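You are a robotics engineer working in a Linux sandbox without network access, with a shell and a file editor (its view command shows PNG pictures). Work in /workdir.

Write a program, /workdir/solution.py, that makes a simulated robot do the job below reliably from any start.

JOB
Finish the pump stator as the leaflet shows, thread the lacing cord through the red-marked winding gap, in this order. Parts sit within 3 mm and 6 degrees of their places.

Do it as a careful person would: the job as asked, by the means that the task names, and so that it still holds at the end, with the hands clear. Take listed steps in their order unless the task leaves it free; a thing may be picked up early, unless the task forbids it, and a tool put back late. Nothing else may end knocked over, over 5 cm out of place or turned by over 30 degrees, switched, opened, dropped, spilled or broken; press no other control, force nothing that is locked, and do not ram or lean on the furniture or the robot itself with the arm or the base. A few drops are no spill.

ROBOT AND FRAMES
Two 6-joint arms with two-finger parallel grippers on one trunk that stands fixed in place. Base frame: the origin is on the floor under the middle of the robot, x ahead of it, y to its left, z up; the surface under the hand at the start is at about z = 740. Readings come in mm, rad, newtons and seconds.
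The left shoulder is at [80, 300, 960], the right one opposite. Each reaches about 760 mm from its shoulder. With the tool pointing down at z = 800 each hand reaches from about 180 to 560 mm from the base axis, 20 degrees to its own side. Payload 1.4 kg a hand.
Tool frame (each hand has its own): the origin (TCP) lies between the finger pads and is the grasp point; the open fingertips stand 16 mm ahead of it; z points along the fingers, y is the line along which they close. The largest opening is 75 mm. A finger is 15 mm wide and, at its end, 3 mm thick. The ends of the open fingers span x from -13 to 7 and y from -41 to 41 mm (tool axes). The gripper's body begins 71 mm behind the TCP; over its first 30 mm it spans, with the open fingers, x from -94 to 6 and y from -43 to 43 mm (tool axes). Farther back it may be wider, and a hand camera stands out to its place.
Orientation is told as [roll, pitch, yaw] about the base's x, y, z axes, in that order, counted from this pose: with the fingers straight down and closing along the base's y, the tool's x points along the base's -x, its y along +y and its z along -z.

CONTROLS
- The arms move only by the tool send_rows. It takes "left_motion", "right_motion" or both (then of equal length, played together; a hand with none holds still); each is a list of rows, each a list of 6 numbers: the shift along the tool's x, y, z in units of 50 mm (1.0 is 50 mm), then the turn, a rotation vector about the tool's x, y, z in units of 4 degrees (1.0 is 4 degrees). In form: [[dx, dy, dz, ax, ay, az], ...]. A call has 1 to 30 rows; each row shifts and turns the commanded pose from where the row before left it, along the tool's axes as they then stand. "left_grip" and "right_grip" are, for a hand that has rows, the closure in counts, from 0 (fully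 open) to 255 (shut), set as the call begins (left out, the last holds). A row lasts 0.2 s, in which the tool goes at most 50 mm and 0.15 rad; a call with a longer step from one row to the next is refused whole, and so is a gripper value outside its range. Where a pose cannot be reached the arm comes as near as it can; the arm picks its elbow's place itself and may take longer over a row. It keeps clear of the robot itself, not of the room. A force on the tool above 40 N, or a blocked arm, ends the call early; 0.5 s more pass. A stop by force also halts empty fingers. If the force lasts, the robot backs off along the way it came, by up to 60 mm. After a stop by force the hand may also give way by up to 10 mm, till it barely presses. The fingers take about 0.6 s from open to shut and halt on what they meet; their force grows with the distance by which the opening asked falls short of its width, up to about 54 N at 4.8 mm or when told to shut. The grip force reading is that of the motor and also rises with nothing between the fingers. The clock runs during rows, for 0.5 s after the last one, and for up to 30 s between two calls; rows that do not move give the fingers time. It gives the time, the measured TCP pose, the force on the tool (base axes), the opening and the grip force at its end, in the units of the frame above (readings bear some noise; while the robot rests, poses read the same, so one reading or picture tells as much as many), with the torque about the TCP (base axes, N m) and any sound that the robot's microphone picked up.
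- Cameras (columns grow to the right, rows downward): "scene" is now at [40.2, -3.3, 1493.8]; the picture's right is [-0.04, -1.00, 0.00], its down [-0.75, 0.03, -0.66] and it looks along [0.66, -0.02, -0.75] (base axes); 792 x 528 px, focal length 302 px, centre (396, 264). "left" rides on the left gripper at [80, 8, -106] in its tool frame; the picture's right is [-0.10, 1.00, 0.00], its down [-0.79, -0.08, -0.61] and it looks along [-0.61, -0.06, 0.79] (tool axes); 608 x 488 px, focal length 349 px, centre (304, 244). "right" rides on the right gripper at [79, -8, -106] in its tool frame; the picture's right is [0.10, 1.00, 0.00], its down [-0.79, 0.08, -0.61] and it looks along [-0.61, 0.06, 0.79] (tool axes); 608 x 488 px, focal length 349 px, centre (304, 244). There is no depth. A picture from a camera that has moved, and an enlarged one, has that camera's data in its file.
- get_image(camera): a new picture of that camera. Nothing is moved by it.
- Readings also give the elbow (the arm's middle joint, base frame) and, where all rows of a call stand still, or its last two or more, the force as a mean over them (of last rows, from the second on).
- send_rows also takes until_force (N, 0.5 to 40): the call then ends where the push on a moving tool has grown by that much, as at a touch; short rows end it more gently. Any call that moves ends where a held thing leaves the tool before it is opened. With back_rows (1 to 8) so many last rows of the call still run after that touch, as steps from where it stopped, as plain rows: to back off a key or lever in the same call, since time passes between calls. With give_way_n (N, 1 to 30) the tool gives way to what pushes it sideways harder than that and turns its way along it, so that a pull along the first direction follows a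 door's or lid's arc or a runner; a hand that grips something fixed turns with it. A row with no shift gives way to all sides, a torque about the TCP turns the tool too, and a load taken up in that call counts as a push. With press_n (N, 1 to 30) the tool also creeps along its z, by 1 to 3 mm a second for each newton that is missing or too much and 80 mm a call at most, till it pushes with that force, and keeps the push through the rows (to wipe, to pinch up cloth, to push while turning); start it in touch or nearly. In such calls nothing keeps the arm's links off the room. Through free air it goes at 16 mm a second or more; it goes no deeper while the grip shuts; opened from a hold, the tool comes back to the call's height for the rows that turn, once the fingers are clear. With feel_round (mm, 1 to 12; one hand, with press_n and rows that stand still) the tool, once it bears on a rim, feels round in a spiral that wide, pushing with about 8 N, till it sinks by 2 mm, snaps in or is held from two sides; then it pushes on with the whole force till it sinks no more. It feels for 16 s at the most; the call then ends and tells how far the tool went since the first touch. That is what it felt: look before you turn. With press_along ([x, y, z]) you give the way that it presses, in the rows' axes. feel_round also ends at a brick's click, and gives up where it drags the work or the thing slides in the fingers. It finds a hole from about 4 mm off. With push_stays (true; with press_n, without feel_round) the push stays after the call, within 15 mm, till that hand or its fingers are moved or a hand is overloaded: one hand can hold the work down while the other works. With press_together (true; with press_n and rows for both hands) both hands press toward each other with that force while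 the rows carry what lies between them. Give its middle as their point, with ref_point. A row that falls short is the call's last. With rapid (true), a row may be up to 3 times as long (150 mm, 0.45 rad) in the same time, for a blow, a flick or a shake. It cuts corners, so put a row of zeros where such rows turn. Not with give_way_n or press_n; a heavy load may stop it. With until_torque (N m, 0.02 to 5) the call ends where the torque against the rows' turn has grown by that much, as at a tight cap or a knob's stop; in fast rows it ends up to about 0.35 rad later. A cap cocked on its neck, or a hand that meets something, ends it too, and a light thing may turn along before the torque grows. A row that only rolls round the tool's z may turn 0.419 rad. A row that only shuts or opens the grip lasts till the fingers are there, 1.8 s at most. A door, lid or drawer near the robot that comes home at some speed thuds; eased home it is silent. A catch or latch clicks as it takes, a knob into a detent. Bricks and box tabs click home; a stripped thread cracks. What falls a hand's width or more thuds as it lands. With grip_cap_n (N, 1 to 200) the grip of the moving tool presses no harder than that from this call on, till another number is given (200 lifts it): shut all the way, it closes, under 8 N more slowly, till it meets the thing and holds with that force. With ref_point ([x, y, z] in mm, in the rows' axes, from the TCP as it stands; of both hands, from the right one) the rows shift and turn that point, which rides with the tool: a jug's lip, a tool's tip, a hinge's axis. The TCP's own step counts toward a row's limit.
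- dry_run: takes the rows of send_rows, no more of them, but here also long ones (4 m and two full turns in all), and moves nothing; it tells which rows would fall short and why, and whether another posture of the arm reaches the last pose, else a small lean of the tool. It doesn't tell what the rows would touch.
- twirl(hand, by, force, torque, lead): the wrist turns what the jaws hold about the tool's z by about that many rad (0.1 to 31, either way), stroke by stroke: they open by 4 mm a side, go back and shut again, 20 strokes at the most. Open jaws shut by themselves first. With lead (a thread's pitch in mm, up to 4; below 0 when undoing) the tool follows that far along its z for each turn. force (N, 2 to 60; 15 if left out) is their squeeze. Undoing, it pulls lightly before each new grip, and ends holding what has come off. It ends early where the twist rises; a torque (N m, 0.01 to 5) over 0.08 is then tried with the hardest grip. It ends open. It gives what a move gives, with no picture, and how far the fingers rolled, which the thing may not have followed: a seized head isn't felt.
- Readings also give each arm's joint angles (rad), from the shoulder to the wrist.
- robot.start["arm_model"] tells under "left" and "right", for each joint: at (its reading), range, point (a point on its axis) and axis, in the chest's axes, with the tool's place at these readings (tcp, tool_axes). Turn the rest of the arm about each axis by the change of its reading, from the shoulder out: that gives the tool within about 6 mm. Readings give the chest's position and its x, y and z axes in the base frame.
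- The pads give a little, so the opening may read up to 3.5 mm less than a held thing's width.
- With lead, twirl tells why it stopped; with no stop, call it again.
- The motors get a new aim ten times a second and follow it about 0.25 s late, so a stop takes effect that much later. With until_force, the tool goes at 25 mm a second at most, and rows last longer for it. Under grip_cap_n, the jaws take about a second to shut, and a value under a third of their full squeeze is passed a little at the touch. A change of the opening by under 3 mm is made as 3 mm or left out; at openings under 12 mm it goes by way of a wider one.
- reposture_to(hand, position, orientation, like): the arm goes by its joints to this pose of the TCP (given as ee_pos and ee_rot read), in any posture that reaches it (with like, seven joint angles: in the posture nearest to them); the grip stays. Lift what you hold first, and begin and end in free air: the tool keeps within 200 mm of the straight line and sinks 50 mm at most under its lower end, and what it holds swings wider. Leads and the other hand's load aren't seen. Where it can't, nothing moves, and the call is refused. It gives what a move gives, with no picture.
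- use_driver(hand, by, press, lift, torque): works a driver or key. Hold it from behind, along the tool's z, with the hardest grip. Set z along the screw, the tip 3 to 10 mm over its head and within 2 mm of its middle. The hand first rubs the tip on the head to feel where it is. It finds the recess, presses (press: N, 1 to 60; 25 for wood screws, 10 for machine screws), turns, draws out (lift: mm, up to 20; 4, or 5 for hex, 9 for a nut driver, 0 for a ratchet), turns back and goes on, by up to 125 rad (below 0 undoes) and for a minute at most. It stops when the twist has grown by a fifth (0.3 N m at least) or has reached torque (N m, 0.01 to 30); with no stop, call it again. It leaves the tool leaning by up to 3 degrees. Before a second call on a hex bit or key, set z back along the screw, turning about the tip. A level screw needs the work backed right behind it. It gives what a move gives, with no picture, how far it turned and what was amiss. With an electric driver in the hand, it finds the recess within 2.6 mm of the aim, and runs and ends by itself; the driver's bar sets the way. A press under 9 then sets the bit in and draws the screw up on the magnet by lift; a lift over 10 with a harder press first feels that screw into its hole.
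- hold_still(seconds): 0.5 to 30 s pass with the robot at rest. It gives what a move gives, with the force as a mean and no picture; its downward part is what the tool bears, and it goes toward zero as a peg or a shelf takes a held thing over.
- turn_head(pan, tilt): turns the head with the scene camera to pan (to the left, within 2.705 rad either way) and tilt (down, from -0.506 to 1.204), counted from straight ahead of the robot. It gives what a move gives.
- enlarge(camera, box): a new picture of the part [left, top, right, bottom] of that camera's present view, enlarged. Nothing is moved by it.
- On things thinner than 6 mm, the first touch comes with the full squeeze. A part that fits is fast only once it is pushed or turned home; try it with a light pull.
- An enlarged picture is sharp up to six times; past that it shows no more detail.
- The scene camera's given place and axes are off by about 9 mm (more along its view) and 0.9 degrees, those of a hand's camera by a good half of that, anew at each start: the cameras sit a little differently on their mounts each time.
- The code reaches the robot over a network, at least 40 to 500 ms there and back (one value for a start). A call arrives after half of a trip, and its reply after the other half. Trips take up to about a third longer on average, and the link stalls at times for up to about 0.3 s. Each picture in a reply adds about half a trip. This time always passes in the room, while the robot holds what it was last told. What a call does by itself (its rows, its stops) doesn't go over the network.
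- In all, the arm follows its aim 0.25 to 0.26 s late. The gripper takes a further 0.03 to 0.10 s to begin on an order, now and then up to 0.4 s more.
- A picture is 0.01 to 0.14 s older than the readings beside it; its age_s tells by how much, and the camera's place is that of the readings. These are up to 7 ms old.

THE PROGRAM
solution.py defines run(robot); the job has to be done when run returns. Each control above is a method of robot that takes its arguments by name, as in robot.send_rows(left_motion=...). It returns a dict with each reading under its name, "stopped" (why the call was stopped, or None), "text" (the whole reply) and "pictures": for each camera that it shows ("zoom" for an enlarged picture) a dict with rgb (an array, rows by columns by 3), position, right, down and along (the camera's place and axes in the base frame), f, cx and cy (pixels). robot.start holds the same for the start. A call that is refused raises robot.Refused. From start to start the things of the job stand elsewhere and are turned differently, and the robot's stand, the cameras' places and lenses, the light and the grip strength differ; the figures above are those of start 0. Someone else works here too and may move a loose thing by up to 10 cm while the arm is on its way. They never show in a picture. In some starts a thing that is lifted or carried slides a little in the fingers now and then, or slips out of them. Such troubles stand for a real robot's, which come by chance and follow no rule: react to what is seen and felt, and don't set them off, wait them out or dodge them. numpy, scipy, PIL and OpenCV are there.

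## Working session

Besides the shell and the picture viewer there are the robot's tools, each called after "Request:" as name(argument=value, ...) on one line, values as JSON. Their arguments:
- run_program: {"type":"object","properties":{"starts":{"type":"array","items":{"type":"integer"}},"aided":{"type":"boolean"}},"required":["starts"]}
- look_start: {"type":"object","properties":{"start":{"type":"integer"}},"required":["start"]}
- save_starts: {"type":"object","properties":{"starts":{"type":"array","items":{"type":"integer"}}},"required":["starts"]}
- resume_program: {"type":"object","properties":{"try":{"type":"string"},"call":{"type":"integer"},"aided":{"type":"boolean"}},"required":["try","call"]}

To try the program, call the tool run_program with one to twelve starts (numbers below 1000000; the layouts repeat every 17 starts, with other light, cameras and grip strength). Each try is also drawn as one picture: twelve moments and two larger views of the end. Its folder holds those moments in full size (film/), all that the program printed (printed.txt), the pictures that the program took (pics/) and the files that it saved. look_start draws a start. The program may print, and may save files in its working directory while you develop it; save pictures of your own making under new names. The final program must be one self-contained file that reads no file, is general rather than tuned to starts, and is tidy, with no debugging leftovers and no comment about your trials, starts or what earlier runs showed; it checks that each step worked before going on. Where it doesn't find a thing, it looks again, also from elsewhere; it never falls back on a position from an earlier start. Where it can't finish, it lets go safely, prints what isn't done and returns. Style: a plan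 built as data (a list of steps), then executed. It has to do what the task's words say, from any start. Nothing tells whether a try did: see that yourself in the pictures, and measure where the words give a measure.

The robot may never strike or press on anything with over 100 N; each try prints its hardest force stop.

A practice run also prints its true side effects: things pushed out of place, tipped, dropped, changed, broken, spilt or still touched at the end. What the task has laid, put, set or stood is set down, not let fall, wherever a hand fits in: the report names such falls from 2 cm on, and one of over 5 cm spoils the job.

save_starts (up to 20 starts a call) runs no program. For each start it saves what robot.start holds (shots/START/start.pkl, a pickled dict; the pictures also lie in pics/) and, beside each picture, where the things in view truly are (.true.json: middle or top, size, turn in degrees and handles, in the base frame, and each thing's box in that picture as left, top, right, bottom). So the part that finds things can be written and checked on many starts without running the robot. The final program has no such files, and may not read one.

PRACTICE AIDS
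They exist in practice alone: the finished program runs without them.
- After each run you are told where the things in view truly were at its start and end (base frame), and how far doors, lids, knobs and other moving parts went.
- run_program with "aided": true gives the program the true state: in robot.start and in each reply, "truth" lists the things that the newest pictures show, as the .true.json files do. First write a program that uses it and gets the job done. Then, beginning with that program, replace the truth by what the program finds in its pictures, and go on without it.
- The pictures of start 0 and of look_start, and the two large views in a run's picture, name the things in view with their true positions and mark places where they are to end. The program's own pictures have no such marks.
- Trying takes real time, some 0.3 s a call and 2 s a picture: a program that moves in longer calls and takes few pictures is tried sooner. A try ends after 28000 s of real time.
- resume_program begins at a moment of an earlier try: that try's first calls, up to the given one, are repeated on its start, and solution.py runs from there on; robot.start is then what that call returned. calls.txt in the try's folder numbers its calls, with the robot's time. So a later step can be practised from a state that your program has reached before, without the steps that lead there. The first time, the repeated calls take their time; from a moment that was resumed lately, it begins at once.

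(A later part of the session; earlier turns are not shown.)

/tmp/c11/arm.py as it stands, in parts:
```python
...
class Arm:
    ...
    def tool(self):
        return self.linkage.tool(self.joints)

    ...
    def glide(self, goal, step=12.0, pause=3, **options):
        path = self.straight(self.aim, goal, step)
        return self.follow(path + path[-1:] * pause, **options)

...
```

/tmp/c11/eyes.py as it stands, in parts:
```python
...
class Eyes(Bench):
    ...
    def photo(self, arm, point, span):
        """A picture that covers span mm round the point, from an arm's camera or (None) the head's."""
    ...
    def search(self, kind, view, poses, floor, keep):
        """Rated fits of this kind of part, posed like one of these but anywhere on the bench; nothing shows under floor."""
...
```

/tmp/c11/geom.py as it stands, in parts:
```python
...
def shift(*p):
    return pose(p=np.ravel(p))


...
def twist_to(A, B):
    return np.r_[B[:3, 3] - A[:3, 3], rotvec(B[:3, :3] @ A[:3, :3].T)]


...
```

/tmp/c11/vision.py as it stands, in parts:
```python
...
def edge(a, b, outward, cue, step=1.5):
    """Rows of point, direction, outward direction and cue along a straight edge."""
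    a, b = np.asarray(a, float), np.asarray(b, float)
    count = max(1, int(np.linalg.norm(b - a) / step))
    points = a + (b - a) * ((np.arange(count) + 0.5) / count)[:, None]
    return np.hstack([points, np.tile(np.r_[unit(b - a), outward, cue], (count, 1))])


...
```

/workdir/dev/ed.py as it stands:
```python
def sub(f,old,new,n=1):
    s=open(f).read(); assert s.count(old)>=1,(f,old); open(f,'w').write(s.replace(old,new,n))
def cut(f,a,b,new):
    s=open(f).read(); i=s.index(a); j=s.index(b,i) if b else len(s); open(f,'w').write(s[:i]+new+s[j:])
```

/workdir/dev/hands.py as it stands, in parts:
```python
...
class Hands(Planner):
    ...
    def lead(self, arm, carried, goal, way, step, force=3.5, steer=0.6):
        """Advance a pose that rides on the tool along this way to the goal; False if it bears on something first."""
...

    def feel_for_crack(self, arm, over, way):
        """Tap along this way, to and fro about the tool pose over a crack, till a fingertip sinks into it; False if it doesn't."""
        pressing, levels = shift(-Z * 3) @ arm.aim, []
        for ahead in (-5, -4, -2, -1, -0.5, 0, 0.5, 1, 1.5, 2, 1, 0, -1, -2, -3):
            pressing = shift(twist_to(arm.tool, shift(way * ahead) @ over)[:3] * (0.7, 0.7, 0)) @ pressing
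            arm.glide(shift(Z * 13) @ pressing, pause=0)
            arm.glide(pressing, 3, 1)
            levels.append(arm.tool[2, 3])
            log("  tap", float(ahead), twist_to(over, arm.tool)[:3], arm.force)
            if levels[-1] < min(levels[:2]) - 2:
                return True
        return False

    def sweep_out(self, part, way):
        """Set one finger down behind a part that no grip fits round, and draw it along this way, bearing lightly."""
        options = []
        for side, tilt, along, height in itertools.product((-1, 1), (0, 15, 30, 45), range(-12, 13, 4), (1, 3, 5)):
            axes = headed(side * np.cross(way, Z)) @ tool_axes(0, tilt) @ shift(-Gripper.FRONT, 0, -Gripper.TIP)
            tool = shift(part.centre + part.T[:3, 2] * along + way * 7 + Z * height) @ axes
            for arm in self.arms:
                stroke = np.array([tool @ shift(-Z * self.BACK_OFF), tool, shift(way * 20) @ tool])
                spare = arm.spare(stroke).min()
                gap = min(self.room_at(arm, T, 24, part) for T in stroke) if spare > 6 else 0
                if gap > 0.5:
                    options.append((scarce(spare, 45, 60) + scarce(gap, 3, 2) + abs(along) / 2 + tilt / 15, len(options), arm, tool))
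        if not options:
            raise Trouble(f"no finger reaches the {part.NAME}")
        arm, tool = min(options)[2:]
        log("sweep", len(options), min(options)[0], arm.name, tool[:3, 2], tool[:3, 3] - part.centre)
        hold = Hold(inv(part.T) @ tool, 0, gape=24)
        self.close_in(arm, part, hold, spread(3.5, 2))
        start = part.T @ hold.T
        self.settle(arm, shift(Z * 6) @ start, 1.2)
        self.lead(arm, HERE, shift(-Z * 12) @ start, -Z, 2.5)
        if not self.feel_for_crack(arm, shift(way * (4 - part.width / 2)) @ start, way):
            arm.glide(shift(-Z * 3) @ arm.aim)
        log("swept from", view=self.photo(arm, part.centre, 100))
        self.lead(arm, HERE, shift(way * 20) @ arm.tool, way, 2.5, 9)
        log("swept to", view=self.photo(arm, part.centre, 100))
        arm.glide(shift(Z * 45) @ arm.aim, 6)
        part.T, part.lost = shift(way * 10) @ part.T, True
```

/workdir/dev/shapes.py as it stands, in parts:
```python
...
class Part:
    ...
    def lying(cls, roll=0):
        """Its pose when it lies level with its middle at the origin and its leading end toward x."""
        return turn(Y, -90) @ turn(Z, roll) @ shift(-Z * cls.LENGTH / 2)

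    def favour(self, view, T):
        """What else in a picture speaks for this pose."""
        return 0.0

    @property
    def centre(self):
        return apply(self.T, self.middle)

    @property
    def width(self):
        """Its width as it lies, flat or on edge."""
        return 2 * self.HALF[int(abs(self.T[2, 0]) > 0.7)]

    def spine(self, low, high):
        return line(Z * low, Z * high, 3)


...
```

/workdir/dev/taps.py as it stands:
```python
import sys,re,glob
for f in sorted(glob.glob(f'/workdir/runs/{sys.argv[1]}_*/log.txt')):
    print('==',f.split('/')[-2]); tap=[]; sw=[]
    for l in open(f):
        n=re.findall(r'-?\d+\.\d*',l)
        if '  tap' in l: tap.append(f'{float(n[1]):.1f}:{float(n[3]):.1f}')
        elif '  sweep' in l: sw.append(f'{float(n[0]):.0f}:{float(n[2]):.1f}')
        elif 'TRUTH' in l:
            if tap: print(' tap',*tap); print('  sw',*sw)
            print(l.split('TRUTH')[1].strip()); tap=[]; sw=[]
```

Request:
run_program(starts=[169,186,203,220,237], aided=true)

```text
start 169: the program ran to its end; ended at 374 s after 163 calls; force stops 0; side effects: none; picture: runs/034_start169/film.png
truly, at the start (base frame, mm): slot wedge middle [446.0, 465.0, 779.0], turned -90.0 degrees; slot wedge middle [446.0, 429.0, 779.0], turned -90.0 degrees; slot wedge middle [446.0, 393.0, 779.0], turned -90.0 degrees; slot wedge middle [446.0, 357.0, 779.0], turned -90.0 degrees; slot wedge middle [446.0, 321.0, 779.0], turned -90.0 degrees; slot wedge middle [446.0, 285.0, 779.0], turned -90.0 degrees; phase separator middle [425.0, -100.0, 766.0], turned -90.0 degrees; phase separator middle [425.0, -148.0, 766.0], turned -90.0 degrees; phase separator middle [425.0, -196.0, 766.0], turned -90.0 degrees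; red lead sleeve middle [425.0, -282.0, 782.0], turned -90.0 degrees; yellow lead sleeve middle [425.0, -319.0, 782.0], turned -90.0 degrees; blue lead sleeve middle [425.0, -245.0, 782.0], turned -90.0 degrees; lacing cord middle [406.0, 47.0, 772.0]; red-marked winding gap top [454.0, 104.0, 843.0], turned -45.0 degrees; lacing bodkin middle [443.0, -6.0, 742.0], turned -90.0 degrees; yellow patch lead middle [400.0, 649.0, 743.0]
truly, at the end (base frame, mm): slot wedge middle [446.0, 465.0, 779.0], turned -90.0 degrees; slot wedge middle [446.0, 429.0, 779.0], turned -90.0 degrees; slot wedge middle [446.0, 393.0, 779.0], turned -90.0 degrees; slot wedge middle [446.0, 357.0, 779.0], turned -90.0 degrees; slot wedge middle [446.0, 321.0, 779.0], turned -90.0 degrees; slot wedge middle [446.0, 285.0, 779.0], turned -90.0 degrees; phase separator middle [425.0, -100.0, 766.0], turned -90.0 degrees; phase separator middle [425.0, -148.0, 766.0], turned -90.0 degrees; phase separator middle [425.0, -196.0, 766.0], turned -90.0 degrees; blue lead sleeve middle [425.0, -245.0, 782.0], turned -90.0 degrees; lacing cord middle [407.0, 47.0, 772.0]; red-marked winding gap top [454.0, 104.0, 843.0], turned -45.0 degrees; lacing bodkin middle [465.0, -8.0, 742.0], turned -111.0 degrees; yellow patch lead middle [400.0, 649.0, 743.0]; pump stator leaflet middle [758.0, 133.0, 873.0], turned -85.0 degrees; blue patch lead middle [500.0, 649.0, 743.0]

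start 186: the program ran to its end; ended at 380 s after 161 calls; force stops 0; side effects: none; picture: runs/034_start186/film.png
truly, at the start (base frame, mm): slot wedge middle [446.0, 465.0, 779.0], turned -90.0 degrees; slot wedge middle [446.0, 429.0, 779.0], turned -90.0 degrees; slot wedge middle [446.0, 393.0, 779.0], turned -90.0 degrees; slot wedge middle [446.0, 357.0, 779.0], turned -90.0 degrees; slot wedge middle [446.0, 321.0, 779.0], turned -90.0 degrees; slot wedge middle [446.0, 285.0, 779.0], turned -90.0 degrees; phase separator middle [425.0, -100.0, 766.0], turned -90.0 degrees; phase separator middle [425.0, -148.0, 766.0], turned -90.0 degrees; phase separator middle [425.0, -196.0, 766.0], turned -90.0 degrees; red lead sleeve middle [425.0, -282.0, 782.0], turned -90.0 degrees; yellow lead sleeve middle [425.0, -319.0, 782.0], turned -90.0 degrees; blue lead sleeve middle [425.0, -245.0, 782.0], turned -90.0 degrees; lacing cord middle [406.0, 47.0, 772.0]; red-marked winding gap top [454.0, 104.0, 843.0], turned -45.0 degrees; lacing bodkin middle [443.0, -6.0, 742.0], turned -90.0 degrees; blue patch lead middle [500.0, 649.0, 743.0]
truly, at the end (base frame, mm): slot wedge middle [446.0, 465.0, 779.0], turned -90.0 degrees; slot wedge middle [446.0, 429.0, 779.0], turned -90.0 degrees; slot wedge middle [446.0, 393.0, 779.0], turned -90.0 degrees; slot wedge middle [446.0, 357.0, 779.0], turned -90.0 degrees; slot wedge middle [446.0, 321.0, 779.0], turned -90.0 degrees; slot wedge middle [446.0, 285.0, 779.0], turned -90.0 degrees; phase separator middle [425.0, -100.0, 766.0], turned -90.0 degrees; phase separator middle [425.0, -148.0, 766.0], turned -90.0 degrees; phase separator middle [425.0, -196.0, 766.0], turned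 -90.0 degrees; lacing cord middle [413.0, 46.0, 773.0]; red-marked winding gap top [454.0, 104.0, 843.0], turned -45.0 degrees; lacing bodkin middle [465.0, -7.0, 741.0], turned -100.0 degrees; pump stator leaflet middle [758.0, 133.0, 873.0], turned -85.0 degrees; yellow patch lead middle [400.0, 649.0, 743.0]; blue patch lead middle [500.0, 649.0, 743.0]

start 203: the program ran to its end; ended at 341 s after 145 calls; force stops 0; side effects: none; picture: runs/034_start203/film.png
truly, at the start (base frame, mm): slot wedge middle [446.0, 465.0, 779.0], turned -90.0 degrees; slot wedge middle [446.0, 429.0, 779.0], turned -90.0 degrees; slot wedge middle [446.0, 393.0, 779.0], turned -90.0 degrees; slot wedge middle [446.0, 357.0, 779.0], turned -90.0 degrees; slot wedge middle [446.0, 321.0, 779.0], turned -90.0 degrees; slot wedge middle [446.0, 285.0, 779.0], turned -90.0 degrees; phase separator middle [425.0, -100.0, 766.0], turned -90.0 degrees; phase separator middle [425.0, -148.0, 766.0], turned -90.0 degrees; phase separator middle [425.0, -196.0, 766.0], turned -90.0 degrees; red lead sleeve middle [425.0, -282.0, 782.0], turned -90.0 degrees; yellow lead sleeve middle [425.0, -319.0, 782.0], turned -90.0 degrees; blue lead sleeve middle [425.0, -245.0, 782.0], turned -90.0 degrees; lacing cord middle [406.0, 47.0, 772.0]; red-marked winding gap top [454.0, 104.0, 843.0], turned -45.0 degrees; lacing bodkin middle [443.0, -6.0, 742.0], turned -90.0 degrees; pump stator leaflet middle [758.0, 133.0, 873.0], turned -85.0 degrees
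truly, at the end (base frame, mm): slot wedge middle [446.0, 465.0, 779.0], turned -90.0 degrees; slot wedge middle [446.0, 429.0, 779.0], turned -90.0 degrees; slot wedge middle [446.0, 393.0, 779.0], turned -90.0 degrees; slot wedge middle [446.0, 357.0, 779.0], turned -90.0 degrees; slot wedge middle [446.0, 321.0, 779.0], turned -90.0 degrees; slot wedge middle [446.0, 285.0, 779.0], turned -90.0 degrees; phase separator middle [425.0, -100.0, 766.0], turned -90.0 degrees; phase separator middle [425.0, -148.0, 766.0], turned -90.0 degrees; phase separator middle [425.0, -196.0, 766.0], turned -90.0 degrees; lacing cord middle [407.0, 47.0, 772.0]; red-marked winding gap top [454.0, 104.0, 843.0], turned -45.0 degrees; lacing bodkin middle [455.0, -6.0, 742.0], turned -97.0 degrees; yellow patch lead middle [400.0, 649.0, 743.0]; pump stator leaflet middle [758.0, 133.0, 873.0], turned -85.0 degrees; blue patch lead middle [500.0, 649.0, 743.0]; yellow plug middle [374.0, 760.0, 746.0], turned 0.0 degrees

start 220: the program ran to its end; ended at 499 s after 235 calls; force stops 0; side effects: none; picture: runs/034_start220/film.png
truly, at the start (base frame, mm): slot wedge middle [446.0, 465.0, 779.0], turned -90.0 degrees; slot wedge middle [446.0, 429.0, 779.0], turned -90.0 degrees; slot wedge middle [446.0, 393.0, 779.0], turned -90.0 degrees; slot wedge middle [446.0, 357.0, 779.0], turned -90.0 degrees; slot wedge middle [446.0, 321.0, 779.0], turned -90.0 degrees; slot wedge middle [446.0, 285.0, 779.0], turned -90.0 degrees; phase separator middle [425.0, -100.0, 766.0], turned -90.0 degrees; phase separator middle [425.0, -148.0, 766.0], turned -90.0 degrees; phase separator middle [425.0, -196.0, 766.0], turned -90.0 degrees; red lead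 sleeve middle [425.0, -282.0, 782.0], turned -90.0 degrees; yellow lead sleeve middle [425.0, -319.0, 782.0], turned -90.0 degrees; blue lead sleeve middle [425.0, -245.0, 782.0], turned -90.0 degrees; lacing cord middle [406.0, 47.0, 772.0]; red-marked winding gap top [454.0, 104.0, 843.0], turned -45.0 degrees; lacing bodkin middle [443.0, -6.0, 742.0], turned -90.0 degrees; pump stator leaflet middle [758.0, 133.0, 873.0], turned -85.0 degrees
truly, at the end (base frame, mm): slot wedge middle [446.0, 465.0, 779.0], turned -90.0 degrees; slot wedge middle [446.0, 429.0, 779.0], turned -90.0 degrees; slot wedge middle [446.0, 393.0, 779.0], turned -90.0 degrees; slot wedge middle [446.0, 357.0, 779.0], turned -90.0 degrees; slot wedge middle [446.0, 321.0, 779.0], turned -90.0 degrees; slot wedge middle [446.0, 285.0, 779.0], turned -90.0 degrees; phase separator middle [425.0, -100.0, 766.0], turned -90.0 degrees; phase separator middle [425.0, -148.0, 766.0], turned -90.0 degrees; phase separator middle [425.0, -196.0, 766.0], turned -90.0 degrees; red lead sleeve middle [425.0, -282.0, 782.0], turned -90.0 degrees; yellow lead sleeve middle [425.0, -319.0, 782.0], turned -90.0 degrees; blue lead sleeve middle [425.0, -245.0, 782.0], turned -90.0 degrees; lacing cord middle [412.0, 47.0, 774.0]; red-marked winding gap top [454.0, 104.0, 843.0], turned -45.0 degrees; lacing bodkin middle [450.0, -6.0, 741.0], turned -91.0 degrees; pump stator leaflet middle [758.0, 133.0, 873.0], turned -85.0 degrees

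start 237: the program ran to its end; ended at 448 s after 225 calls; force stops 0; side effects: none; picture: runs/034_start237/film.png
truly, at the start (base frame, mm): slot wedge middle [446.0, 465.0, 779.0], turned -90.0 degrees; slot wedge middle [446.0, 429.0, 779.0], turned -90.0 degrees; slot wedge middle [446.0, 393.0, 779.0], turned -90.0 degrees; slot wedge middle [446.0, 357.0, 779.0], turned -90.0 degrees; slot wedge middle [446.0, 321.0, 779.0], turned -90.0 degrees; slot wedge middle [446.0, 285.0, 779.0], turned -90.0 degrees; phase separator middle [425.0, -100.0, 766.0], turned -90.0 degrees; phase separator middle [425.0, -148.0, 766.0], turned -90.0 degrees; phase separator middle [425.0, -196.0, 766.0], turned -90.0 degrees; red lead sleeve middle [425.0, -282.0, 782.0], turned -90.0 degrees; yellow lead sleeve middle [425.0, -319.0, 782.0], turned -90.0 degrees; blue lead sleeve middle [425.0, -245.0, 782.0], turned -90.0 degrees; lacing cord middle [406.0, 47.0, 772.0]; red-marked winding gap top [454.0, 104.0, 843.0], turned -45.0 degrees; lacing bodkin middle [443.0, -6.0, 742.0], turned -90.0 degrees; yellow patch lead middle [400.0, 649.0, 743.0]
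truly, at the end (base frame, mm): slot wedge middle [446.0, 465.0, 779.0], turned -90.0 degrees; slot wedge middle [446.0, 429.0, 779.0], turned -90.0 degrees; slot wedge middle [446.0, 393.0, 779.0], turned -90.0 degrees; slot wedge middle [446.0, 357.0, 779.0], turned -90.0 degrees; slot wedge middle [446.0, 321.0, 779.0], turned -90.0 degrees; slot wedge middle [446.0, 285.0, 779.0], turned -90.0 degrees; phase separator middle [425.0, -100.0, 766.0], turned -90.0 degrees; lacing cord middle [407.0, 47.0, 772.0]; red-marked winding gap top [454.0, 104.0, 843.0], turned -45.0 degrees; lacing bodkin middle [452.0, -6.0, 742.0], turned -94.0 degrees; yellow patch lead middle [400.0, 649.0, 743.0]; blue patch lead middle [500.0, 649.0, 743.0]; pump stator leaflet middle [758.0, 133.0, 873.0], turned -85.0 degrees; yellow plug middle [374.0, 760.0, 746.0], turned 0.0 degrees
```

```bash
cd /workdir/runs; python3 /workdir/dev/taps.py 034 | grep -v "  sw"; for s in 237 220; do sed -n '/sweep [0-9]/,/swept to/p' 034_start$s/log.txt | grep -v route | head -42 | cut -c1-130; done;  ../dev/py - <<'E'
import cv2,numpy as np,re
ims=[]
for s in (169,186,203,220,237):
    for l in open(f'/workdir/runs/034_start{s}/log.txt'):
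        if 'swept from' in l:
            k=int(re.search(r'ov(\d+)',l)[1]); im=cv2.imread(f'/workdir/runs/034_start{s}/ov/{k:03d}.jpg')
            im=cv2.resize(im[140:340,180:430],(375,300),interpolation=cv2.INTER_CUBIC); cv2.putText(im,f'{s} {k}',(5,22),0,.7,(255,255,255),2); ims.append(im)
cv2.imwrite('/tmp/mo.png',np.vstack([np.hstack(ims[i:i+4]) for i in (0,4,8)]))
E
```

```text
== 034_start169
lacing bodkin [ -52. -151.  -93.] t90 y-90
 tap -3.7:-3.1 -4.0:-3.2 -2.3:-2.9 -2.1:-3.2 -0.9:-3.0 0.2:-3.1 0.4:-3.1 1.1:-3.0 1.4:-3.3 1.9:-3.2 1.3:-3.0 0.6:-3.2 -0.0:-3.3 -0.9:-2.9 -1.4:-3.2
lacing bodkin [ -52. -151.  -93.] t90 y-90
 tap -4.6:-0.6 -3.8:-0.6 -1.8:-0.5 -2.0:-0.5 -1.1:-0.5 0.2:-0.5 0.3:-0.5 1.8:-0.8 0.9:-0.6 3.0:-0.4 1.6:-0.7 3.3:-4.0
lacing bodkin [ -30. -153.  -93.] t90 y-111
lacing bodkin [ -30. -153.  -93.] t90 y-111
== 034_start186
lacing bodkin [ -52. -151.  -93.] t90 y-90
 tap -2.2:-2.0 -3.0:-1.9 -3.0:-2.0 -5.5:-2.7 -0.5:-2.3 0.5:-1.9 -0.9:-2.2 0.1:-2.2 0.7:-2.1 2.0:-2.0 2.1:-2.5 0.9:-2.0 0.1:-2.1 -1.4:-2.3 -1.3:-2.2
lacing bodkin [ -48. -151.  -94.] t180 y-90
 tap -2.4:-1.6 -2.6:-1.5 -2.2:-1.4 -2.6:-1.3 -3.0:-1.2 0.0:-5.2
lacing bodkin [ -30. -152.  -94.] t180 y-100
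lacing bodkin [ -30. -152.  -94.] t180 y-100
== 034_start203
lacing bodkin [ -52. -151.  -93.] t90 y-90
 tap -2.9:-2.3 -3.3:-2.5 -3.4:-2.2 -3.6:-2.4 -0.7:-2.2 -0.4:-2.7 -0.0:-2.5 0.9:-2.6 3.5:-6.0
lacing bodkin [ -45. -151.  -93.] t90 y-93
 tap -2.2:-4.2 -2.4:-4.1 -2.2:-4.2 -2.6:-4.2 -2.3:-4.3 -1.5:-4.2 -0.6:-4.4 1.8:-4.2 1.9:-4.1 1.5:-4.2 1.0:-4.2 0.6:-4.2 -0.2:-4.9 -1.4:-4.2 -0.7:-4.2
lacing bodkin [ -40. -151.  -93.] t90 y-97
lacing bodkin [ -40. -151.  -93.] t90 y-97
== 034_start220
lacing bodkin [ -52. -151.  -93.] t90 y-90
 tap -3.3:-3.5 -3.4:-3.3 -3.2:-3.3 -2.0:-3.4 -0.2:-3.2 0.3:-3.3 0.4:-3.4 0.5:-3.2 0.9:-3.5 1.3:-3.1 1.1:-3.2 0.6:-3.2 0.5:-3.2 -0.2:-3.3 -0.3:-3.2
lacing bodkin [ -47. -151.  -94.] t180 y-91
 tap -2.2:-0.4 -2.4:-0.7 -2.2:-0.5 -2.0:-0.2 -1.1:-0.5 0.1:-1.6 0.6:-1.4 0.8:-1.5 1.4:-1.6 2.1:-1.3 2.2:-1.4 1.7:-1.6 -0.3:-2.2 -0.9:-2.5 -1.5:-2.8
lacing bodkin [ -47. -151.  -94.] t180 y-91
 tap -2.3:-2.2 -2.7:-2.6 -2.1:-2.5 -2.4:-2.7 -3.2:-1.7 -2.2:-1.4 1.1:-1.1 1.4:-1.5 1.6:-1.5 0.9:-1.7 0.2:-1.7 0.3:-1.8 0.2:-1.7 -1.8:-5.0
lacing bodkin [ -45. -151.  -94.] t180 y-91
lacing bodkin [ -45. -151.  -94.] t180 y-91
== 034_start237
lacing bodkin [ -52. -151.  -93.] t90 y-90
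 tap -4.3:-2.5 -5.0:-2.7 -3.8:-2.9 -0.9:-2.6 -1.8:-2.4 -1.2:-2.6 -1.5:-2.7 0.7:-2.8 1.7:-2.8 0.3:-2.8 0.3:-2.7 -0.7:-3.0 1.3:-2.8 -1.5:-2.7 -2.9:-2.6
lacing bodkin [ -52. -151.  -93.] t90 y-90
 tap -3.3:-3.0 -2.9:-2.9 -3.4:-3.0 -2.4:-3.1 -1.1:-3.3 0.2:-3.2 0.7:-3.3 1.1:-3.3 1.6:-3.1 3.7:-6.8
lacing bodkin [ -43. -151.  -93.] t90 y-93
 tap -3.0:-0.3 -4.1:-0.5 -3.8:-0.5 -0.9:-0.5 -0.7:-0.6 -1.0:-1.0 -0.7:-0.5 1.8:-0.5 1.5:-0.7 1.6:-0.5 1.4:-0.5 0.4:-0.4 -0.2:-0.7 -2.2:-0.8 -2.4:-0.5
lacing bodkin [ -43. -151.  -93.] t90 y-94
lacing bodkin [ -43. -151.  -93.] t90 y-94
  166 c53 t138 sweep 24 2.00 right [-0.    0.5  -0.87] [ 7.01 -1.89 22.36] 
  166 c53 t138 vantage right 1.00 1 [-82.75   7.41 166.24] 
  172 c55 t148 look right lacing bodkin 0.94 100 [-0.43 -0.95 -1.23 -0.18  0.91  0.52] [0.69 0.22 1.34] [ov17]
  176 c57 t156   settle [ 0.4   1.74 -0.72] [-2.77 -1.36  0.93] 
  176 c58 t156 look right lacing bodkin 0.79 85 [ 0.2   0.43  0.36 -0.58 -0.24 -0.22] [0.19 1.13 0.74] [ov18]
  177 c59 t158   settle [-0.48  1.3  -1.01] [-2.9  -1.71  0.59] 
  178 c60 t159   settle [-0.07 -0.34 -0.94] [-1.8  -1.42  0.38] 
  178 c60 t159   lead 18.94 [-0.07 -0.34  0.  ] lag [-0.45  0.7  -1.75] [-1.8  -1.42  0.38] 
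  178 c61 t160   lead 17.03 [-0.16 -0.44  0.  ] lag [-0.59  0.39 -2.34] [-0.69 -0.71  0.44] 
  179 c62 t162   lead 15.24 [-0.77 -0.67  0.  ] lag [-1.29 -0.1  -3.05] [1.85 0.34 0.84] 
  179 c63 t163   lead 13.05 [-0.38 -0.56  0.  ] lag [-1.36 -0.39 -3.36] [1.18 0.2  0.7 ] 
  180 c64 t164   lead 10.64 [-0.18 -0.45  0.  ] lag [-1.39 -0.62 -3.45] [-0.08 -0.1   0.98] 
  181 c65 t165   lead 9.67 [-0.39 -0.46  0.  ] lag [-1.71 -0.89 -4.98] [ 0.58 -0.44  2.48] 
  181 c66 t166   lead 9.58 [-0.49 -0.36  0.  ] lag [-2.04 -1.07 -7.39] [ 1.62 -0.4   4.17] 
  183 c68 t169   tap -5.00 [-4.31 -0.33 -2.55] [ 1.1 -0.4  4.2] 
  184 c70 t172   tap -4.00 [-5.01 -0.85 -2.68] [ 0.7 -0.8  6.2] 
  186 c72 t174   tap -2.00 [-3.8  -0.62 -2.87] [-2.3 -2.4  3.7] 
  187 c74 t177   tap -1.00 [-0.91  0.38 -2.61] [-0.8 -1.7  3.5] 
  189 c76 t180   tap -0.50 [-1.81  0.66 -2.43] [-2.1 -1.7  3.4] 
  190 c78 t183   tap 0.00 [-1.21  0.37 -2.62] [-0.7 -0.3  3.2] 
  192 c80 t186   tap 0.50 [-1.5  -0.26 -2.66] [-1.6 -1.5  3.7] 
  193 c82 t188   tap 1.00 [ 0.71 -0.2  -2.75] [-2.3 -1.6  3.2] 
  195 c84 t191   tap 1.50 [ 1.69  1.66 -2.83] [-0.9 -0.7  4.3] 
  196 c86 t194   tap 2.00 [ 0.3  -0.31 -2.83] [-0.8 -1.5  3.7] 
  198 c88 t197   tap 1.00 [ 0.3  -0.72 -2.74] [-0.7  0.2  3.3] 
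  199 c90 t200   tap 0.00 [-0.7  -0.75 -2.96] [ 0.2 -0.9  3.5] 
  201 c92 t202   tap -1.00 [ 1.29 -0.09 -2.79] [-1.2 -0.9  2.7] 
  202 c94 t205   tap -2.00 [-1.51 -0.36 -2.73] [ 1.5 -0.1  4.7] 
  204 c96 t208   tap -3.00 [-2.91 -0.91 -2.57] [ 0.6 -1.3  3.7] 
  205 c98 t209 swept from [ov19]
  205 c98 t209   lead 20.00 [ 0. -0.  0.] lag [  2.94   1.07 -13.15] [-1.91 -1.72  5.68] 
  206 c99 t211   lead 19.59 [-0.    0.2   0.12] lag [  5.03   1.28 -13.03] [-4.5  -3.03  5.24] 
  206 c100 t212   lead 18.97 [-0.01  0.89  0.47] lag [  6.9    2.1  -12.61] [-6.47 -3.58  5.85] 
  207 c101 t213   lead 18.78 [-0.01  0.78  0.49] lag [  9.21   2.54 -12.31] [-3.73 -2.45  4.83] 
  208 c102 t214   lead 18.80 [-0.01  0.87  0.45] lag [ 11.87   3.18 -11.93] [-3.65 -2.36  6.29] 
  208 c103 t216   lead 18.17 [-0.01  0.95  0.29] lag [ 13.74   3.79 -11.83] [-6.88 -3.37  5.32] 
  209 c104 t217   lead 17.98 [-0.01  0.86  0.29] lag [ 16.19   4.43 -11.43] [-4.7  -2.89  6.09] 
  209 c105 t217 swept to [ov20]
  263 c112 t250 sweep 24 2.00 right [-0.    0.5  -0.87] [ 7.01 -1.88 22.36] 
  263 c112 t250 vantage right 1.00 1 [-97.07  -4.97 172.34] 
  268 c114 t258 look right lacing bodkin 0.78 121 [ 0.36 -1.49 -1.34 -0.21  1.15  0.39] [0.78 0.23 1.33] [ov26]
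  271 c116 t265   settle [ 3.75  3.41 -1.91] [-2.33 -1.16  0.51] 
  140 c36 t115 sweep 26 1.21 right [ 0.    0.26 -0.97] [ 7.    2.62 22.27] 
  140 c36 t115 vantage right 0.99 2 [-95.4   49.62 189.08] 
  155 c40 t137 look right lacing bodkin 0.79 135 [ 1.72  3.27 -1.47  0.25  1.53  0.82] [0.95 0.3  1.84] [ov17]
  159 c42 t145   settle [-0.09 -0.12 -2.77] [-3.13 -2.36  0.62] 
  159 c43 t145 look right lacing bodkin 0.72 87 [-0.94  0.57  0.57 -0.05 -0.09  0.15] [0.23 0.94 0.91] [ov18]
  160 c44 t147   settle [ 0.06 -0.21 -2.  ] [-0.66 -0.71  0.28] 
  161 c45 t148   settle [-0.05 -0.01 -0.2 ] [-2.63 -1.49  0.62] 
  161 c45 t148   lead 18.20 [-0.05 -0.01  0.  ] lag [ 0.   -0.18 -1.8 ] [-2.63 -1.49  0.62] 
  162 c46 t150   lead 15.82 [-0.53 -0.32  0.  ] lag [-0.51 -0.5  -1.92] [1.41 0.6  0.37] 
  162 c47 t151   lead 14.54 [-1.12 -0.84  0.  ] lag [-1.42 -1.21 -3.14] [0.02 0.14 0.99] 
  163 c48 t152   lead 10.63 [0.87 0.63 0.  ] lag [-0.1  -0.24 -1.73] [ 1.31  1.18 -0.22] 
  163 c49 t153   lead 9.21 [0.47 0.21 0.  ] lag [ 0.03 -0.28 -2.81] [-2.25 -1.79  0.66] 
  164 c50 t154   lead 9.11 [0.27 0.31 0.  ] lag [ 0.11 -0.05 -5.21] [-1.55 -1.25  2.13] 
  165 c51 t156   lead 9.02 [0.47 0.   0.  ] lag [ 0.47 -0.18 -7.62] [-3.09 -2.01  2.92] 
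  165 c52 t157   lead 8.91 [0.26 0.2  0.  ] lag [  0.55   0.02 -10.01] [-0.47 -0.78  3.04] 
  166 c53 t158   lead 8.79 [0.36 0.2  0.  ] lag [  0.8    0.14 -12.39] [-1.93 -1.84  4.32] 
  167 c55 t161   tap -5.00 [-3.27 -0.   -3.5 ] [-2.7 -1.8  5.5] 
  169 c57 t164   tap -4.00 [-3.38  0.2  -3.28] [ 0.5 -0.2  7.2] 
  170 c59 t167   tap -2.00 [-3.18 -0.   -3.28] [-0.7 -1.7  5.1] 
  172 c61 t170   tap -1.00 [-1.97 -0.39 -3.36] [-2.8 -2.   5.8] 
  173 c63 t172   tap -0.50 [-0.19  1.46 -3.25] [-1.9 -2.2  6.4] 
  175 c65 t175   tap 0.00 [ 0.31  0.95 -3.26] [-1.3 -1.4  4.5] 
  176 c67 t178   tap 0.50 [ 0.41  0.75 -3.36] [-1.2 -1.4  5.6] 
  178 c69 t181   tap 1.00 [ 0.51  0.55 -3.16] [-0.8 -1.3  5.6] 
  180 c71 t184   tap 1.50 [ 0.92 -0.15 -3.55] [-6.2 -4.6  5.6] 
  182 c73 t187   tap 2.00 [ 1.33 -0.36 -3.15] [0.4 0.1 5.3] 
  183 c75 t190   tap 1.00 [ 1.12 -0.06 -3.24] [-2.9 -2.6  5.4] 
  185 c77 t192   tap 0.00 [ 0.62  0.25 -3.25] [-0.8 -0.3  5. ] 
  187 c79 t195   tap -1.00 [ 0.51  0.24 -3.21] [-0.1 -0.7  5.2] 
  188 c81 t198   tap -2.00 [-0.21  0.74 -3.29] [-0.3 -0.5  5.7] 
  190 c83 t201   tap -3.00 [-0.33  0.81 -3.16] [ 2.2 -0.2  5.9] 
  192 c85 t203 swept from [ov19]
  192 c85 t203   lead 20.00 [ 0. -0.  0.] lag [ -3.84  -3.75 -18.36] [1.24 0.4  7.39] 
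  192 c86 t204   lead 19.49 [0.   0.39 0.02] lag [ -1.86  -3.36 -18.34] [-4.25 -2.59  6.39] 
  193 c87 t205   lead 18.65 [0.   1.18 0.07] lag [ -0.19  -2.34 -18.27] [-5.53 -3.6   6.47] 
  194 c88 t206   lead 18.13 [0.   1.17 0.14] lag [  1.79  -1.64 -18.16] [-7.33 -5.03  6.3 ] 
  195 c89 t208   lead 18.34 [0.   0.46 0.35] lag [  4.67  -1.54 -17.85] [-4.86 -4.25  7.07] 
  196 c90 t209   lead 17.44 [0.   1.57 0.36] lag [  6.45  -0.05 -17.6 ] [-3.65 -1.79  6.67] 
  196 c91 t210   lead 17.23 [0.   1.56 0.37] lag [  8.91   0.96 -17.3 ] [-5.77 -3.22  6.88] 
  197 c92 t212   lead 17.15 [0.   1.57 0.33] lag [ 11.51   2.01 -17.02] [0.35 0.09 7.72] 
  198 c93 t213   lead 16.74 [0.   1.36 0.28] lag [ 13.6    2.73 -16.87] [-7.84 -5.36  7.5 ] 
  198 c94 t213 swept to [ov20]
```

View /tmp/mo.png

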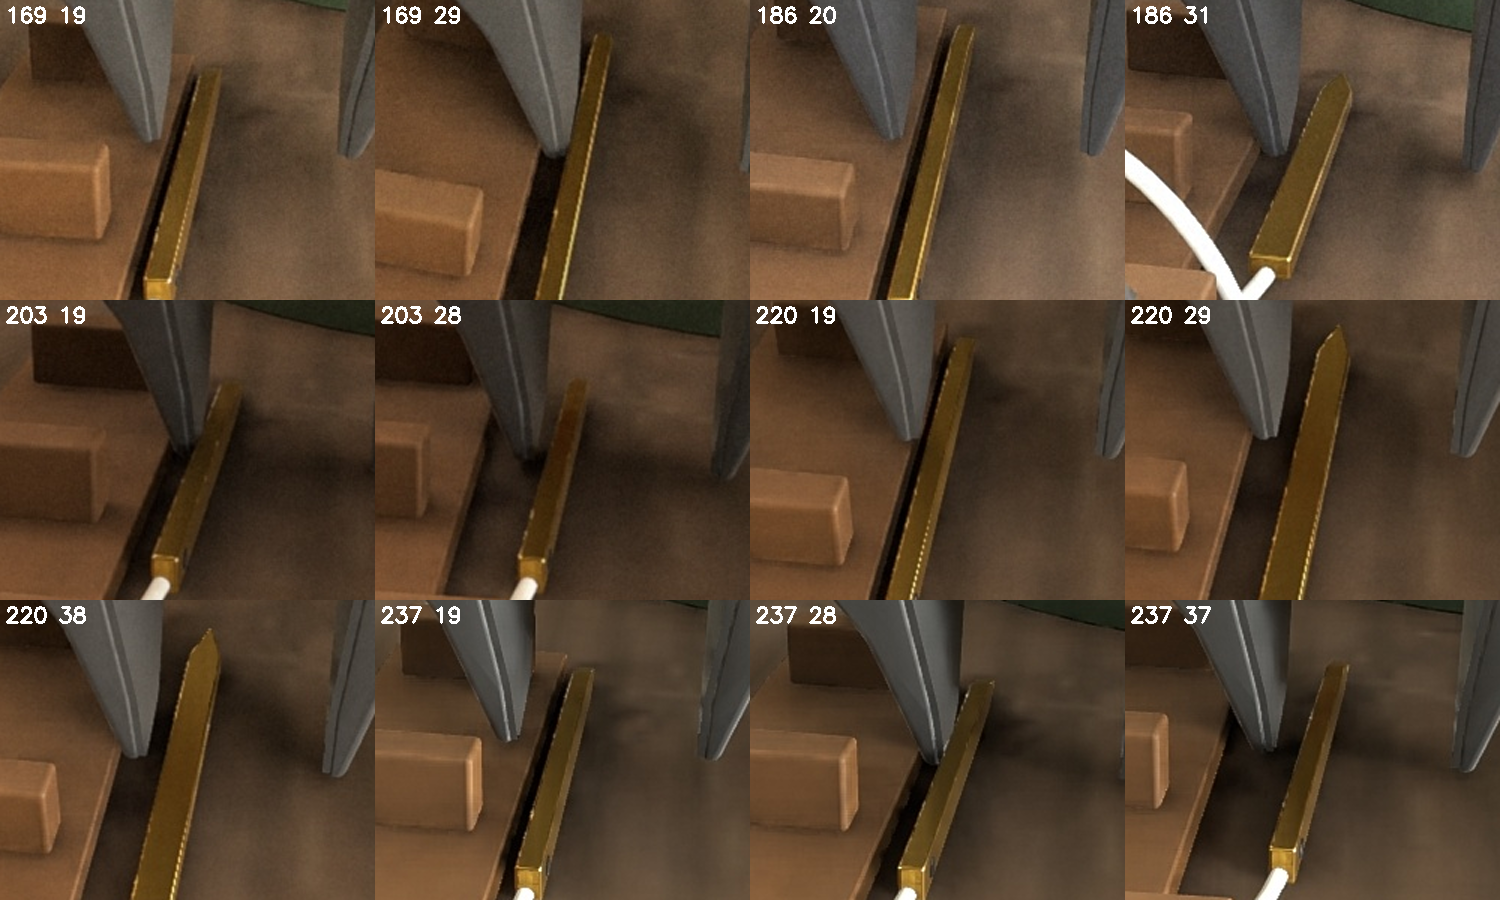

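```bash
cd /workdir/dev; ./py - <<'E'
from ed import *
s=open('hands.py').read()
a=s.index("    def feel_for_crack("); b=s.index("    def sweep_out(")
s=s[:a]+'''    def feel_for_crack(self, arm, start, way):
        """Tap a fingertip on from this tool pose till it sinks into a crack, and leave it bearing lightly where it got deepest."""
        def tap(pressing):
            arm.glide(shift(Z * 13) @ pressing, pause=0)
            arm.glide(pressing, 3, 1)
            log("  tap", 0.0, twist_to(start, arm.tool)[:3], arm.force)
            return arm.tool[2, 3], pressing

        taps = [tap(shift(-Z * (8 + arm.lag[2])) @ arm.aim)]
        for ahead in np.arange(0.5, 9, 0.5):
            taps.append(tap(shift(twist_to(arm.tool, shift(way * ahead) @ start)[:3] * (0.7, 0.7, 0)) @ arm.aim))
            if abs(taps[-1][0] - taps[0][0]) > 2:
                break
        deepest = min(taps, key=lambda each: each[0])
        if deepest is not taps[-1]:
            tap(deepest[1])
        arm.glide(shift(-Z * (2.5 + arm.lag[2])) @ arm.aim)

'''+s[b:]
a=s.index("        if not self.feel_for_crack"); b=s.index('        log("swept to"')
s=s[:a]+'''        self.feel_for_crack(arm, start, way)
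        log("swept from", view=self.photo(arm, part.centre, 100))
        self.lead(arm, HERE, shift(way * 20 + Z * 0.3) @ arm.tool, way, 2.5, 9)
'''+s[b:]
open('hands.py','w').write(s)
sub('shapes.py','''    @property
    def width(self):
        """Its width as it lies, flat or on edge."""
        return 2 * self.HALF[int(abs(self.T[2, 0]) > 0.7)]

''','')
sub('hands.py',"and draw it along this way, bearing lightly.","and draw it along this way.")
E
rm -rf ../runs/034*/{ov,cp,pics}
```

```text
(no output)
```

Request:
run_program(starts=[169,186,220,237], aided=true)

```text
start 169: the program ran to its end; ended at 508 s after 235 calls; force stops 0; side effects: none; picture: runs/035_start169/film.png
truly, at the start (base frame, mm): slot wedge middle [446.0, 465.0, 779.0], turned -90.0 degrees; slot wedge middle [446.0, 429.0, 779.0], turned -90.0 degrees; slot wedge middle [446.0, 393.0, 779.0], turned -90.0 degrees; slot wedge middle [446.0, 357.0, 779.0], turned -90.0 degrees; slot wedge middle [446.0, 321.0, 779.0], turned -90.0 degrees; slot wedge middle [446.0, 285.0, 779.0], turned -90.0 degrees; phase separator middle [425.0, -100.0, 766.0], turned -90.0 degrees; phase separator middle [425.0, -148.0, 766.0], turned -90.0 degrees; phase separator middle [425.0, -196.0, 766.0], turned -90.0 degrees; red lead sleeve middle [425.0, -282.0, 782.0], turned -90.0 degrees; yellow lead sleeve middle [425.0, -319.0, 782.0], turned -90.0 degrees; blue lead sleeve middle [425.0, -245.0, 782.0], turned -90.0 degrees; lacing cord middle [406.0, 47.0, 772.0]; red-marked winding gap top [454.0, 104.0, 843.0], turned -45.0 degrees; lacing bodkin middle [443.0, -6.0, 742.0], turned -90.0 degrees; yellow patch lead middle [400.0, 649.0, 743.0]
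truly, at the end (base frame, mm): slot wedge middle [446.0, 465.0, 779.0], turned -90.0 degrees; slot wedge middle [446.0, 429.0, 779.0], turned -90.0 degrees; slot wedge middle [446.0, 393.0, 779.0], turned -90.0 degrees; slot wedge middle [446.0, 357.0, 779.0], turned -90.0 degrees; slot wedge middle [446.0, 321.0, 779.0], turned -90.0 degrees; slot wedge middle [446.0, 285.0, 779.0], turned -90.0 degrees; phase separator middle [425.0, -100.0, 766.0], turned -90.0 degrees; phase separator middle [425.0, -148.0, 766.0], turned -90.0 degrees; phase separator middle [425.0, -196.0, 766.0], turned -90.0 degrees; red lead sleeve middle [425.0, -282.0, 782.0], turned -90.0 degrees; yellow lead sleeve middle [425.0, -319.0, 782.0], turned -90.0 degrees; blue lead sleeve middle [425.0, -245.0, 782.0], turned -90.0 degrees; lacing cord middle [406.0, 47.0, 772.0]; lacing bodkin middle [442.0, -6.0, 742.0], turned -90.0 degrees; pump stator leaflet middle [758.0, 133.0, 873.0], turned -85.0 degrees

start 186: the program ran to its end; ended at 258 s after 102 calls; force stops 0; side effects: none; picture: runs/035_start186/film.png
truly, at the start (base frame, mm): slot wedge middle [446.0, 465.0, 779.0], turned -90.0 degrees; slot wedge middle [446.0, 429.0, 779.0], turned -90.0 degrees; slot wedge middle [446.0, 393.0, 779.0], turned -90.0 degrees; slot wedge middle [446.0, 357.0, 779.0], turned -90.0 degrees; slot wedge middle [446.0, 321.0, 779.0], turned -90.0 degrees; slot wedge middle [446.0, 285.0, 779.0], turned -90.0 degrees; phase separator middle [425.0, -100.0, 766.0], turned -90.0 degrees; phase separator middle [425.0, -148.0, 766.0], turned -90.0 degrees; phase separator middle [425.0, -196.0, 766.0], turned -90.0 degrees; red lead sleeve middle [425.0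, -282.0, 782.0], turned -90.0 degrees; yellow lead sleeve middle [425.0, -319.0, 782.0], turned -90.0 degrees; blue lead sleeve middle [425.0, -245.0, 782.0], turned -90.0 degrees; lacing cord middle [406.0, 47.0, 772.0]; red-marked winding gap top [454.0, 104.0, 843.0], turned -45.0 degrees; lacing bodkin middle [443.0, -6.0, 742.0], turned -90.0 degrees; blue patch lead middle [500.0, 649.0, 743.0]
truly, at the end (base frame, mm): slot wedge middle [446.0, 465.0, 779.0], turned -90.0 degrees; slot wedge middle [446.0, 429.0, 779.0], turned -90.0 degrees; slot wedge middle [446.0, 393.0, 779.0], turned -90.0 degrees; slot wedge middle [446.0, 357.0, 779.0], turned -90.0 degrees; slot wedge middle [446.0, 321.0, 779.0], turned -90.0 degrees; slot wedge middle [446.0, 285.0, 779.0], turned -90.0 degrees; red lead sleeve middle [425.0, -282.0, 782.0], turned -90.0 degrees; yellow lead sleeve middle [425.0, -319.0, 782.0], turned -90.0 degrees; blue lead sleeve middle [425.0, -245.0, 782.0], turned -90.0 degrees; lacing cord middle [411.0, 47.0, 772.0]; red-marked winding gap top [454.0, 104.0, 843.0], turned -45.0 degrees; pump stator leaflet middle [758.0, 133.0, 873.0], turned -85.0 degrees

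start 220: the program ran to its end; ended at 531 s after 257 calls; force stops 0; side effects: none; picture: runs/035_start220/film.png
truly, at the start (base frame, mm): slot wedge middle [446.0, 465.0, 779.0], turned -90.0 degrees; slot wedge middle [446.0, 429.0, 779.0], turned -90.0 degrees; slot wedge middle [446.0, 393.0, 779.0], turned -90.0 degrees; slot wedge middle [446.0, 357.0, 779.0], turned -90.0 degrees; slot wedge middle [446.0, 321.0, 779.0], turned -90.0 degrees; slot wedge middle [446.0, 285.0, 779.0], turned -90.0 degrees; phase separator middle [425.0, -100.0, 766.0], turned -90.0 degrees; phase separator middle [425.0, -148.0, 766.0], turned -90.0 degrees; phase separator middle [425.0, -196.0, 766.0], turned -90.0 degrees; red lead sleeve middle [425.0, -282.0, 782.0], turned -90.0 degrees; yellow lead sleeve middle [425.0, -319.0, 782.0], turned -90.0 degrees; blue lead sleeve middle [425.0, -245.0, 782.0], turned -90.0 degrees; lacing cord middle [406.0, 47.0, 772.0]; red-marked winding gap top [454.0, 104.0, 843.0], turned -45.0 degrees; lacing bodkin middle [443.0, -6.0, 742.0], turned -90.0 degrees; pump stator leaflet middle [758.0, 133.0, 873.0], turned -85.0 degrees
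truly, at the end (base frame, mm): slot wedge middle [446.0, 465.0, 779.0], turned -90.0 degrees; slot wedge middle [446.0, 429.0, 779.0], turned -90.0 degrees; slot wedge middle [446.0, 393.0, 779.0], turned -90.0 degrees; slot wedge middle [446.0, 357.0, 779.0], turned -90.0 degrees; slot wedge middle [446.0, 321.0, 779.0], turned -90.0 degrees; slot wedge middle [446.0, 285.0, 779.0], turned -90.0 degrees; phase separator middle [425.0, -100.0, 766.0], turned -90.0 degrees; phase separator middle [425.0, -148.0, 766.0], turned -90.0 degrees; phase separator middle [425.0, -196.0, 766.0], turned -90.0 degrees; red lead sleeve middle [425.0, -282.0, 782.0], turned -90.0 degrees; yellow lead sleeve middle [425.0, -319.0, 782.0], turned -90.0 degrees; blue lead sleeve middle [425.0, -245.0, 782.0], turned -90.0 degrees; lacing cord middle [408.0, 47.0, 772.0]; red-marked winding gap top [454.0, 104.0, 843.0], turned -45.0 degrees; lacing bodkin middle [454.0, -6.0, 742.0], turned -88.0 degrees; pump stator leaflet middle [758.0, 133.0, 873.0], turned -85.0 degrees

start 237: the program ran to its end; ended at 232 s after 106 calls; force stops 0; side effects: none; picture: runs/035_start237/film.png
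truly, at the start (base frame, mm): slot wedge middle [446.0, 465.0, 779.0], turned -90.0 degrees; slot wedge middle [446.0, 429.0, 779.0], turned -90.0 degrees; slot wedge middle [446.0, 393.0, 779.0], turned -90.0 degrees; slot wedge middle [446.0, 357.0, 779.0], turned -90.0 degrees; slot wedge middle [446.0, 321.0, 779.0], turned -90.0 degrees; slot wedge middle [446.0, 285.0, 779.0], turned -90.0 degrees; phase separator middle [425.0, -100.0, 766.0], turned -90.0 degrees; phase separator middle [425.0, -148.0, 766.0], turned -90.0 degrees; phase separator middle [425.0, -196.0, 766.0], turned -90.0 degrees; red lead sleeve middle [425.0, -282.0, 782.0], turned -90.0 degrees; yellow lead sleeve middle [425.0, -319.0, 782.0], turned -90.0 degrees; blue lead sleeve middle [425.0, -245.0, 782.0], turned -90.0 degrees; lacing cord middle [406.0, 47.0, 772.0]; red-marked winding gap top [454.0, 104.0, 843.0], turned -45.0 degrees; lacing bodkin middle [443.0, -6.0, 742.0], turned -90.0 degrees; yellow patch lead middle [400.0, 649.0, 743.0]
truly, at the end (base frame, mm): slot wedge middle [446.0, 465.0, 779.0], turned -90.0 degrees; slot wedge middle [446.0, 429.0, 779.0], turned -90.0 degrees; slot wedge middle [446.0, 393.0, 779.0], turned -90.0 degrees; slot wedge middle [446.0, 357.0, 779.0], turned -90.0 degrees; slot wedge middle [446.0, 321.0, 779.0], turned -90.0 degrees; slot wedge middle [446.0, 285.0, 779.0], turned -90.0 degrees; phase separator middle [425.0, -100.0, 766.0], turned -90.0 degrees; phase separator middle [425.0, -148.0, 766.0], turned -90.0 degrees; phase separator middle [425.0, -196.0, 766.0], turned -90.0 degrees; lacing cord middle [408.0, 47.0, 772.0]; red-marked winding gap top [454.0, 104.0, 843.0], turned -45.0 degrees; lacing bodkin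 middle [462.0, -7.0, 742.0], turned -101.0 degrees; yellow patch lead middle [400.0, 649.0, 743.0]; pump stator leaflet middle [758.0, 133.0, 873.0], turned -85.0 degrees; blue patch lead middle [500.0, 649.0, 743.0]; yellow plug middle [374.0, 760.0, 746.0], turned 0.0 degrees
```

```bash
cd /workdir/runs; python3 /workdir/dev/taps.py 035 | grep -v "  sw"
```

```text
== 035_start169
lacing bodkin [ -52. -151.  -93.] t90 y-90
 tap -0.7:-1.0 0.7:0.9 -0.0:0.7 2.7:1.1 0.1:0.4
lacing bodkin [ -52. -151.  -93.] t90 y-90
 tap -2.3:5.0 -0.4:6.2 0.2:6.6 0.5:6.4 1.9:6.5 1.4:6.9 2.8:7.0 4.7:6.6 4.5:6.4 4.8:6.2 4.4:6.3 5.8:5.9 5.5:5.8 6.8:5.2 7.5:6.4 7.3:5.6 7.6:5.5 8.1:5.8 5.1:4.4
lacing bodkin [ -52. -151.  -93.] t90 y-90
 tap 0.2:-2.9 -0.4:-3.2 -0.3:-3.1 -0.2:-3.5 4.4:-2.3 3.7:-2.7 2.5:-3.2 1.9:-3.2 1.8:-3.1 4.1:-2.6 4.2:-2.6 4.9:-2.7 6.0:-2.3 6.7:-2.2 6.8:-2.2 7.9:-2.2 7.9:-2.5 7.5:-2.2 4.2:-2.9
lacing bodkin [ -53. -151.  -93.] t90 y-90
lacing bodkin [ -53. -151.  -93.] t90 y-90
== 035_start186
lacing bodkin [ -52. -151.  -93.] t90 y-90
 tap -0.4:-1.7 0.3:-1.6 -0.5:-1.7 2.0:-1.5 2.0:-1.5 0.5:-1.6 2.7:-1.6 4.2:-1.6 2.3:-1.9 4.7:-1.4 4.0:-1.8 5.7:-1.5 7.3:-4.7
lacing bodkin [ -32. -151.  -93.] t90 y-91
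lacing bodkin [ -32. -151.  -93.] t90 y-91
== 035_start220
lacing bodkin [ -52. -151.  -93.] t90 y-90
 tap -2.2:-2.6 0.9:-2.2 1.3:-2.2 1.4:-2.2 2.1:-2.3 3.1:-1.4 3.0:-1.6 3.5:-1.4 4.0:-1.5 4.3:-1.2 4.4:-1.1 5.3:-1.5 6.1:-1.2 5.6:-1.1 7.2:-1.4 6.1:-1.2 7.8:-1.1 7.5:-1.5 -1.6:-1.3
lacing bodkin [ -52. -151.  -93.] t90 y-90
 tap 0.0:-4.8 0.3:-4.6 0.2:-4.7 1.7:-4.7 2.8:-4.5 0.5:-4.8 3.5:-4.5 3.2:-4.6 3.6:-5.0 3.5:-4.8 5.3:-4.1 5.8:-5.4 5.8:-5.4 6.0:-8.6
lacing bodkin [ -44. -151.  -93.] t90 y-89
 tap -0.1:1.9 -0.0:1.8 0.5:1.9 2.5:1.7 0.8:1.4 2.4:1.9 2.2:1.8 3.5:2.0 2.8:1.9 4.1:2.0 4.0:2.0 5.3:2.2 5.4:2.3 6.2:2.7 7.0:2.6 7.8:2.4 7.4:2.4 7.7:2.1 0.2:-2.4
lacing bodkin [ -41. -151.  -93.] t90 y-88
lacing bodkin [ -41. -151.  -93.] t90 y-88
== 035_start237
lacing bodkin [ -52. -151.  -93.] t90 y-90
 tap 0.5:-2.5 0.3:-2.5 0.4:-2.5 1.4:-2.5 1.2:-2.9 3.0:-2.3 2.1:-2.5 4.2:-2.4 3.0:-2.4 5.6:-4.9
lacing bodkin [ -33. -152.  -93.] t90 y-101
lacing bodkin [ -33. -152.  -93.] t90 y-101
```

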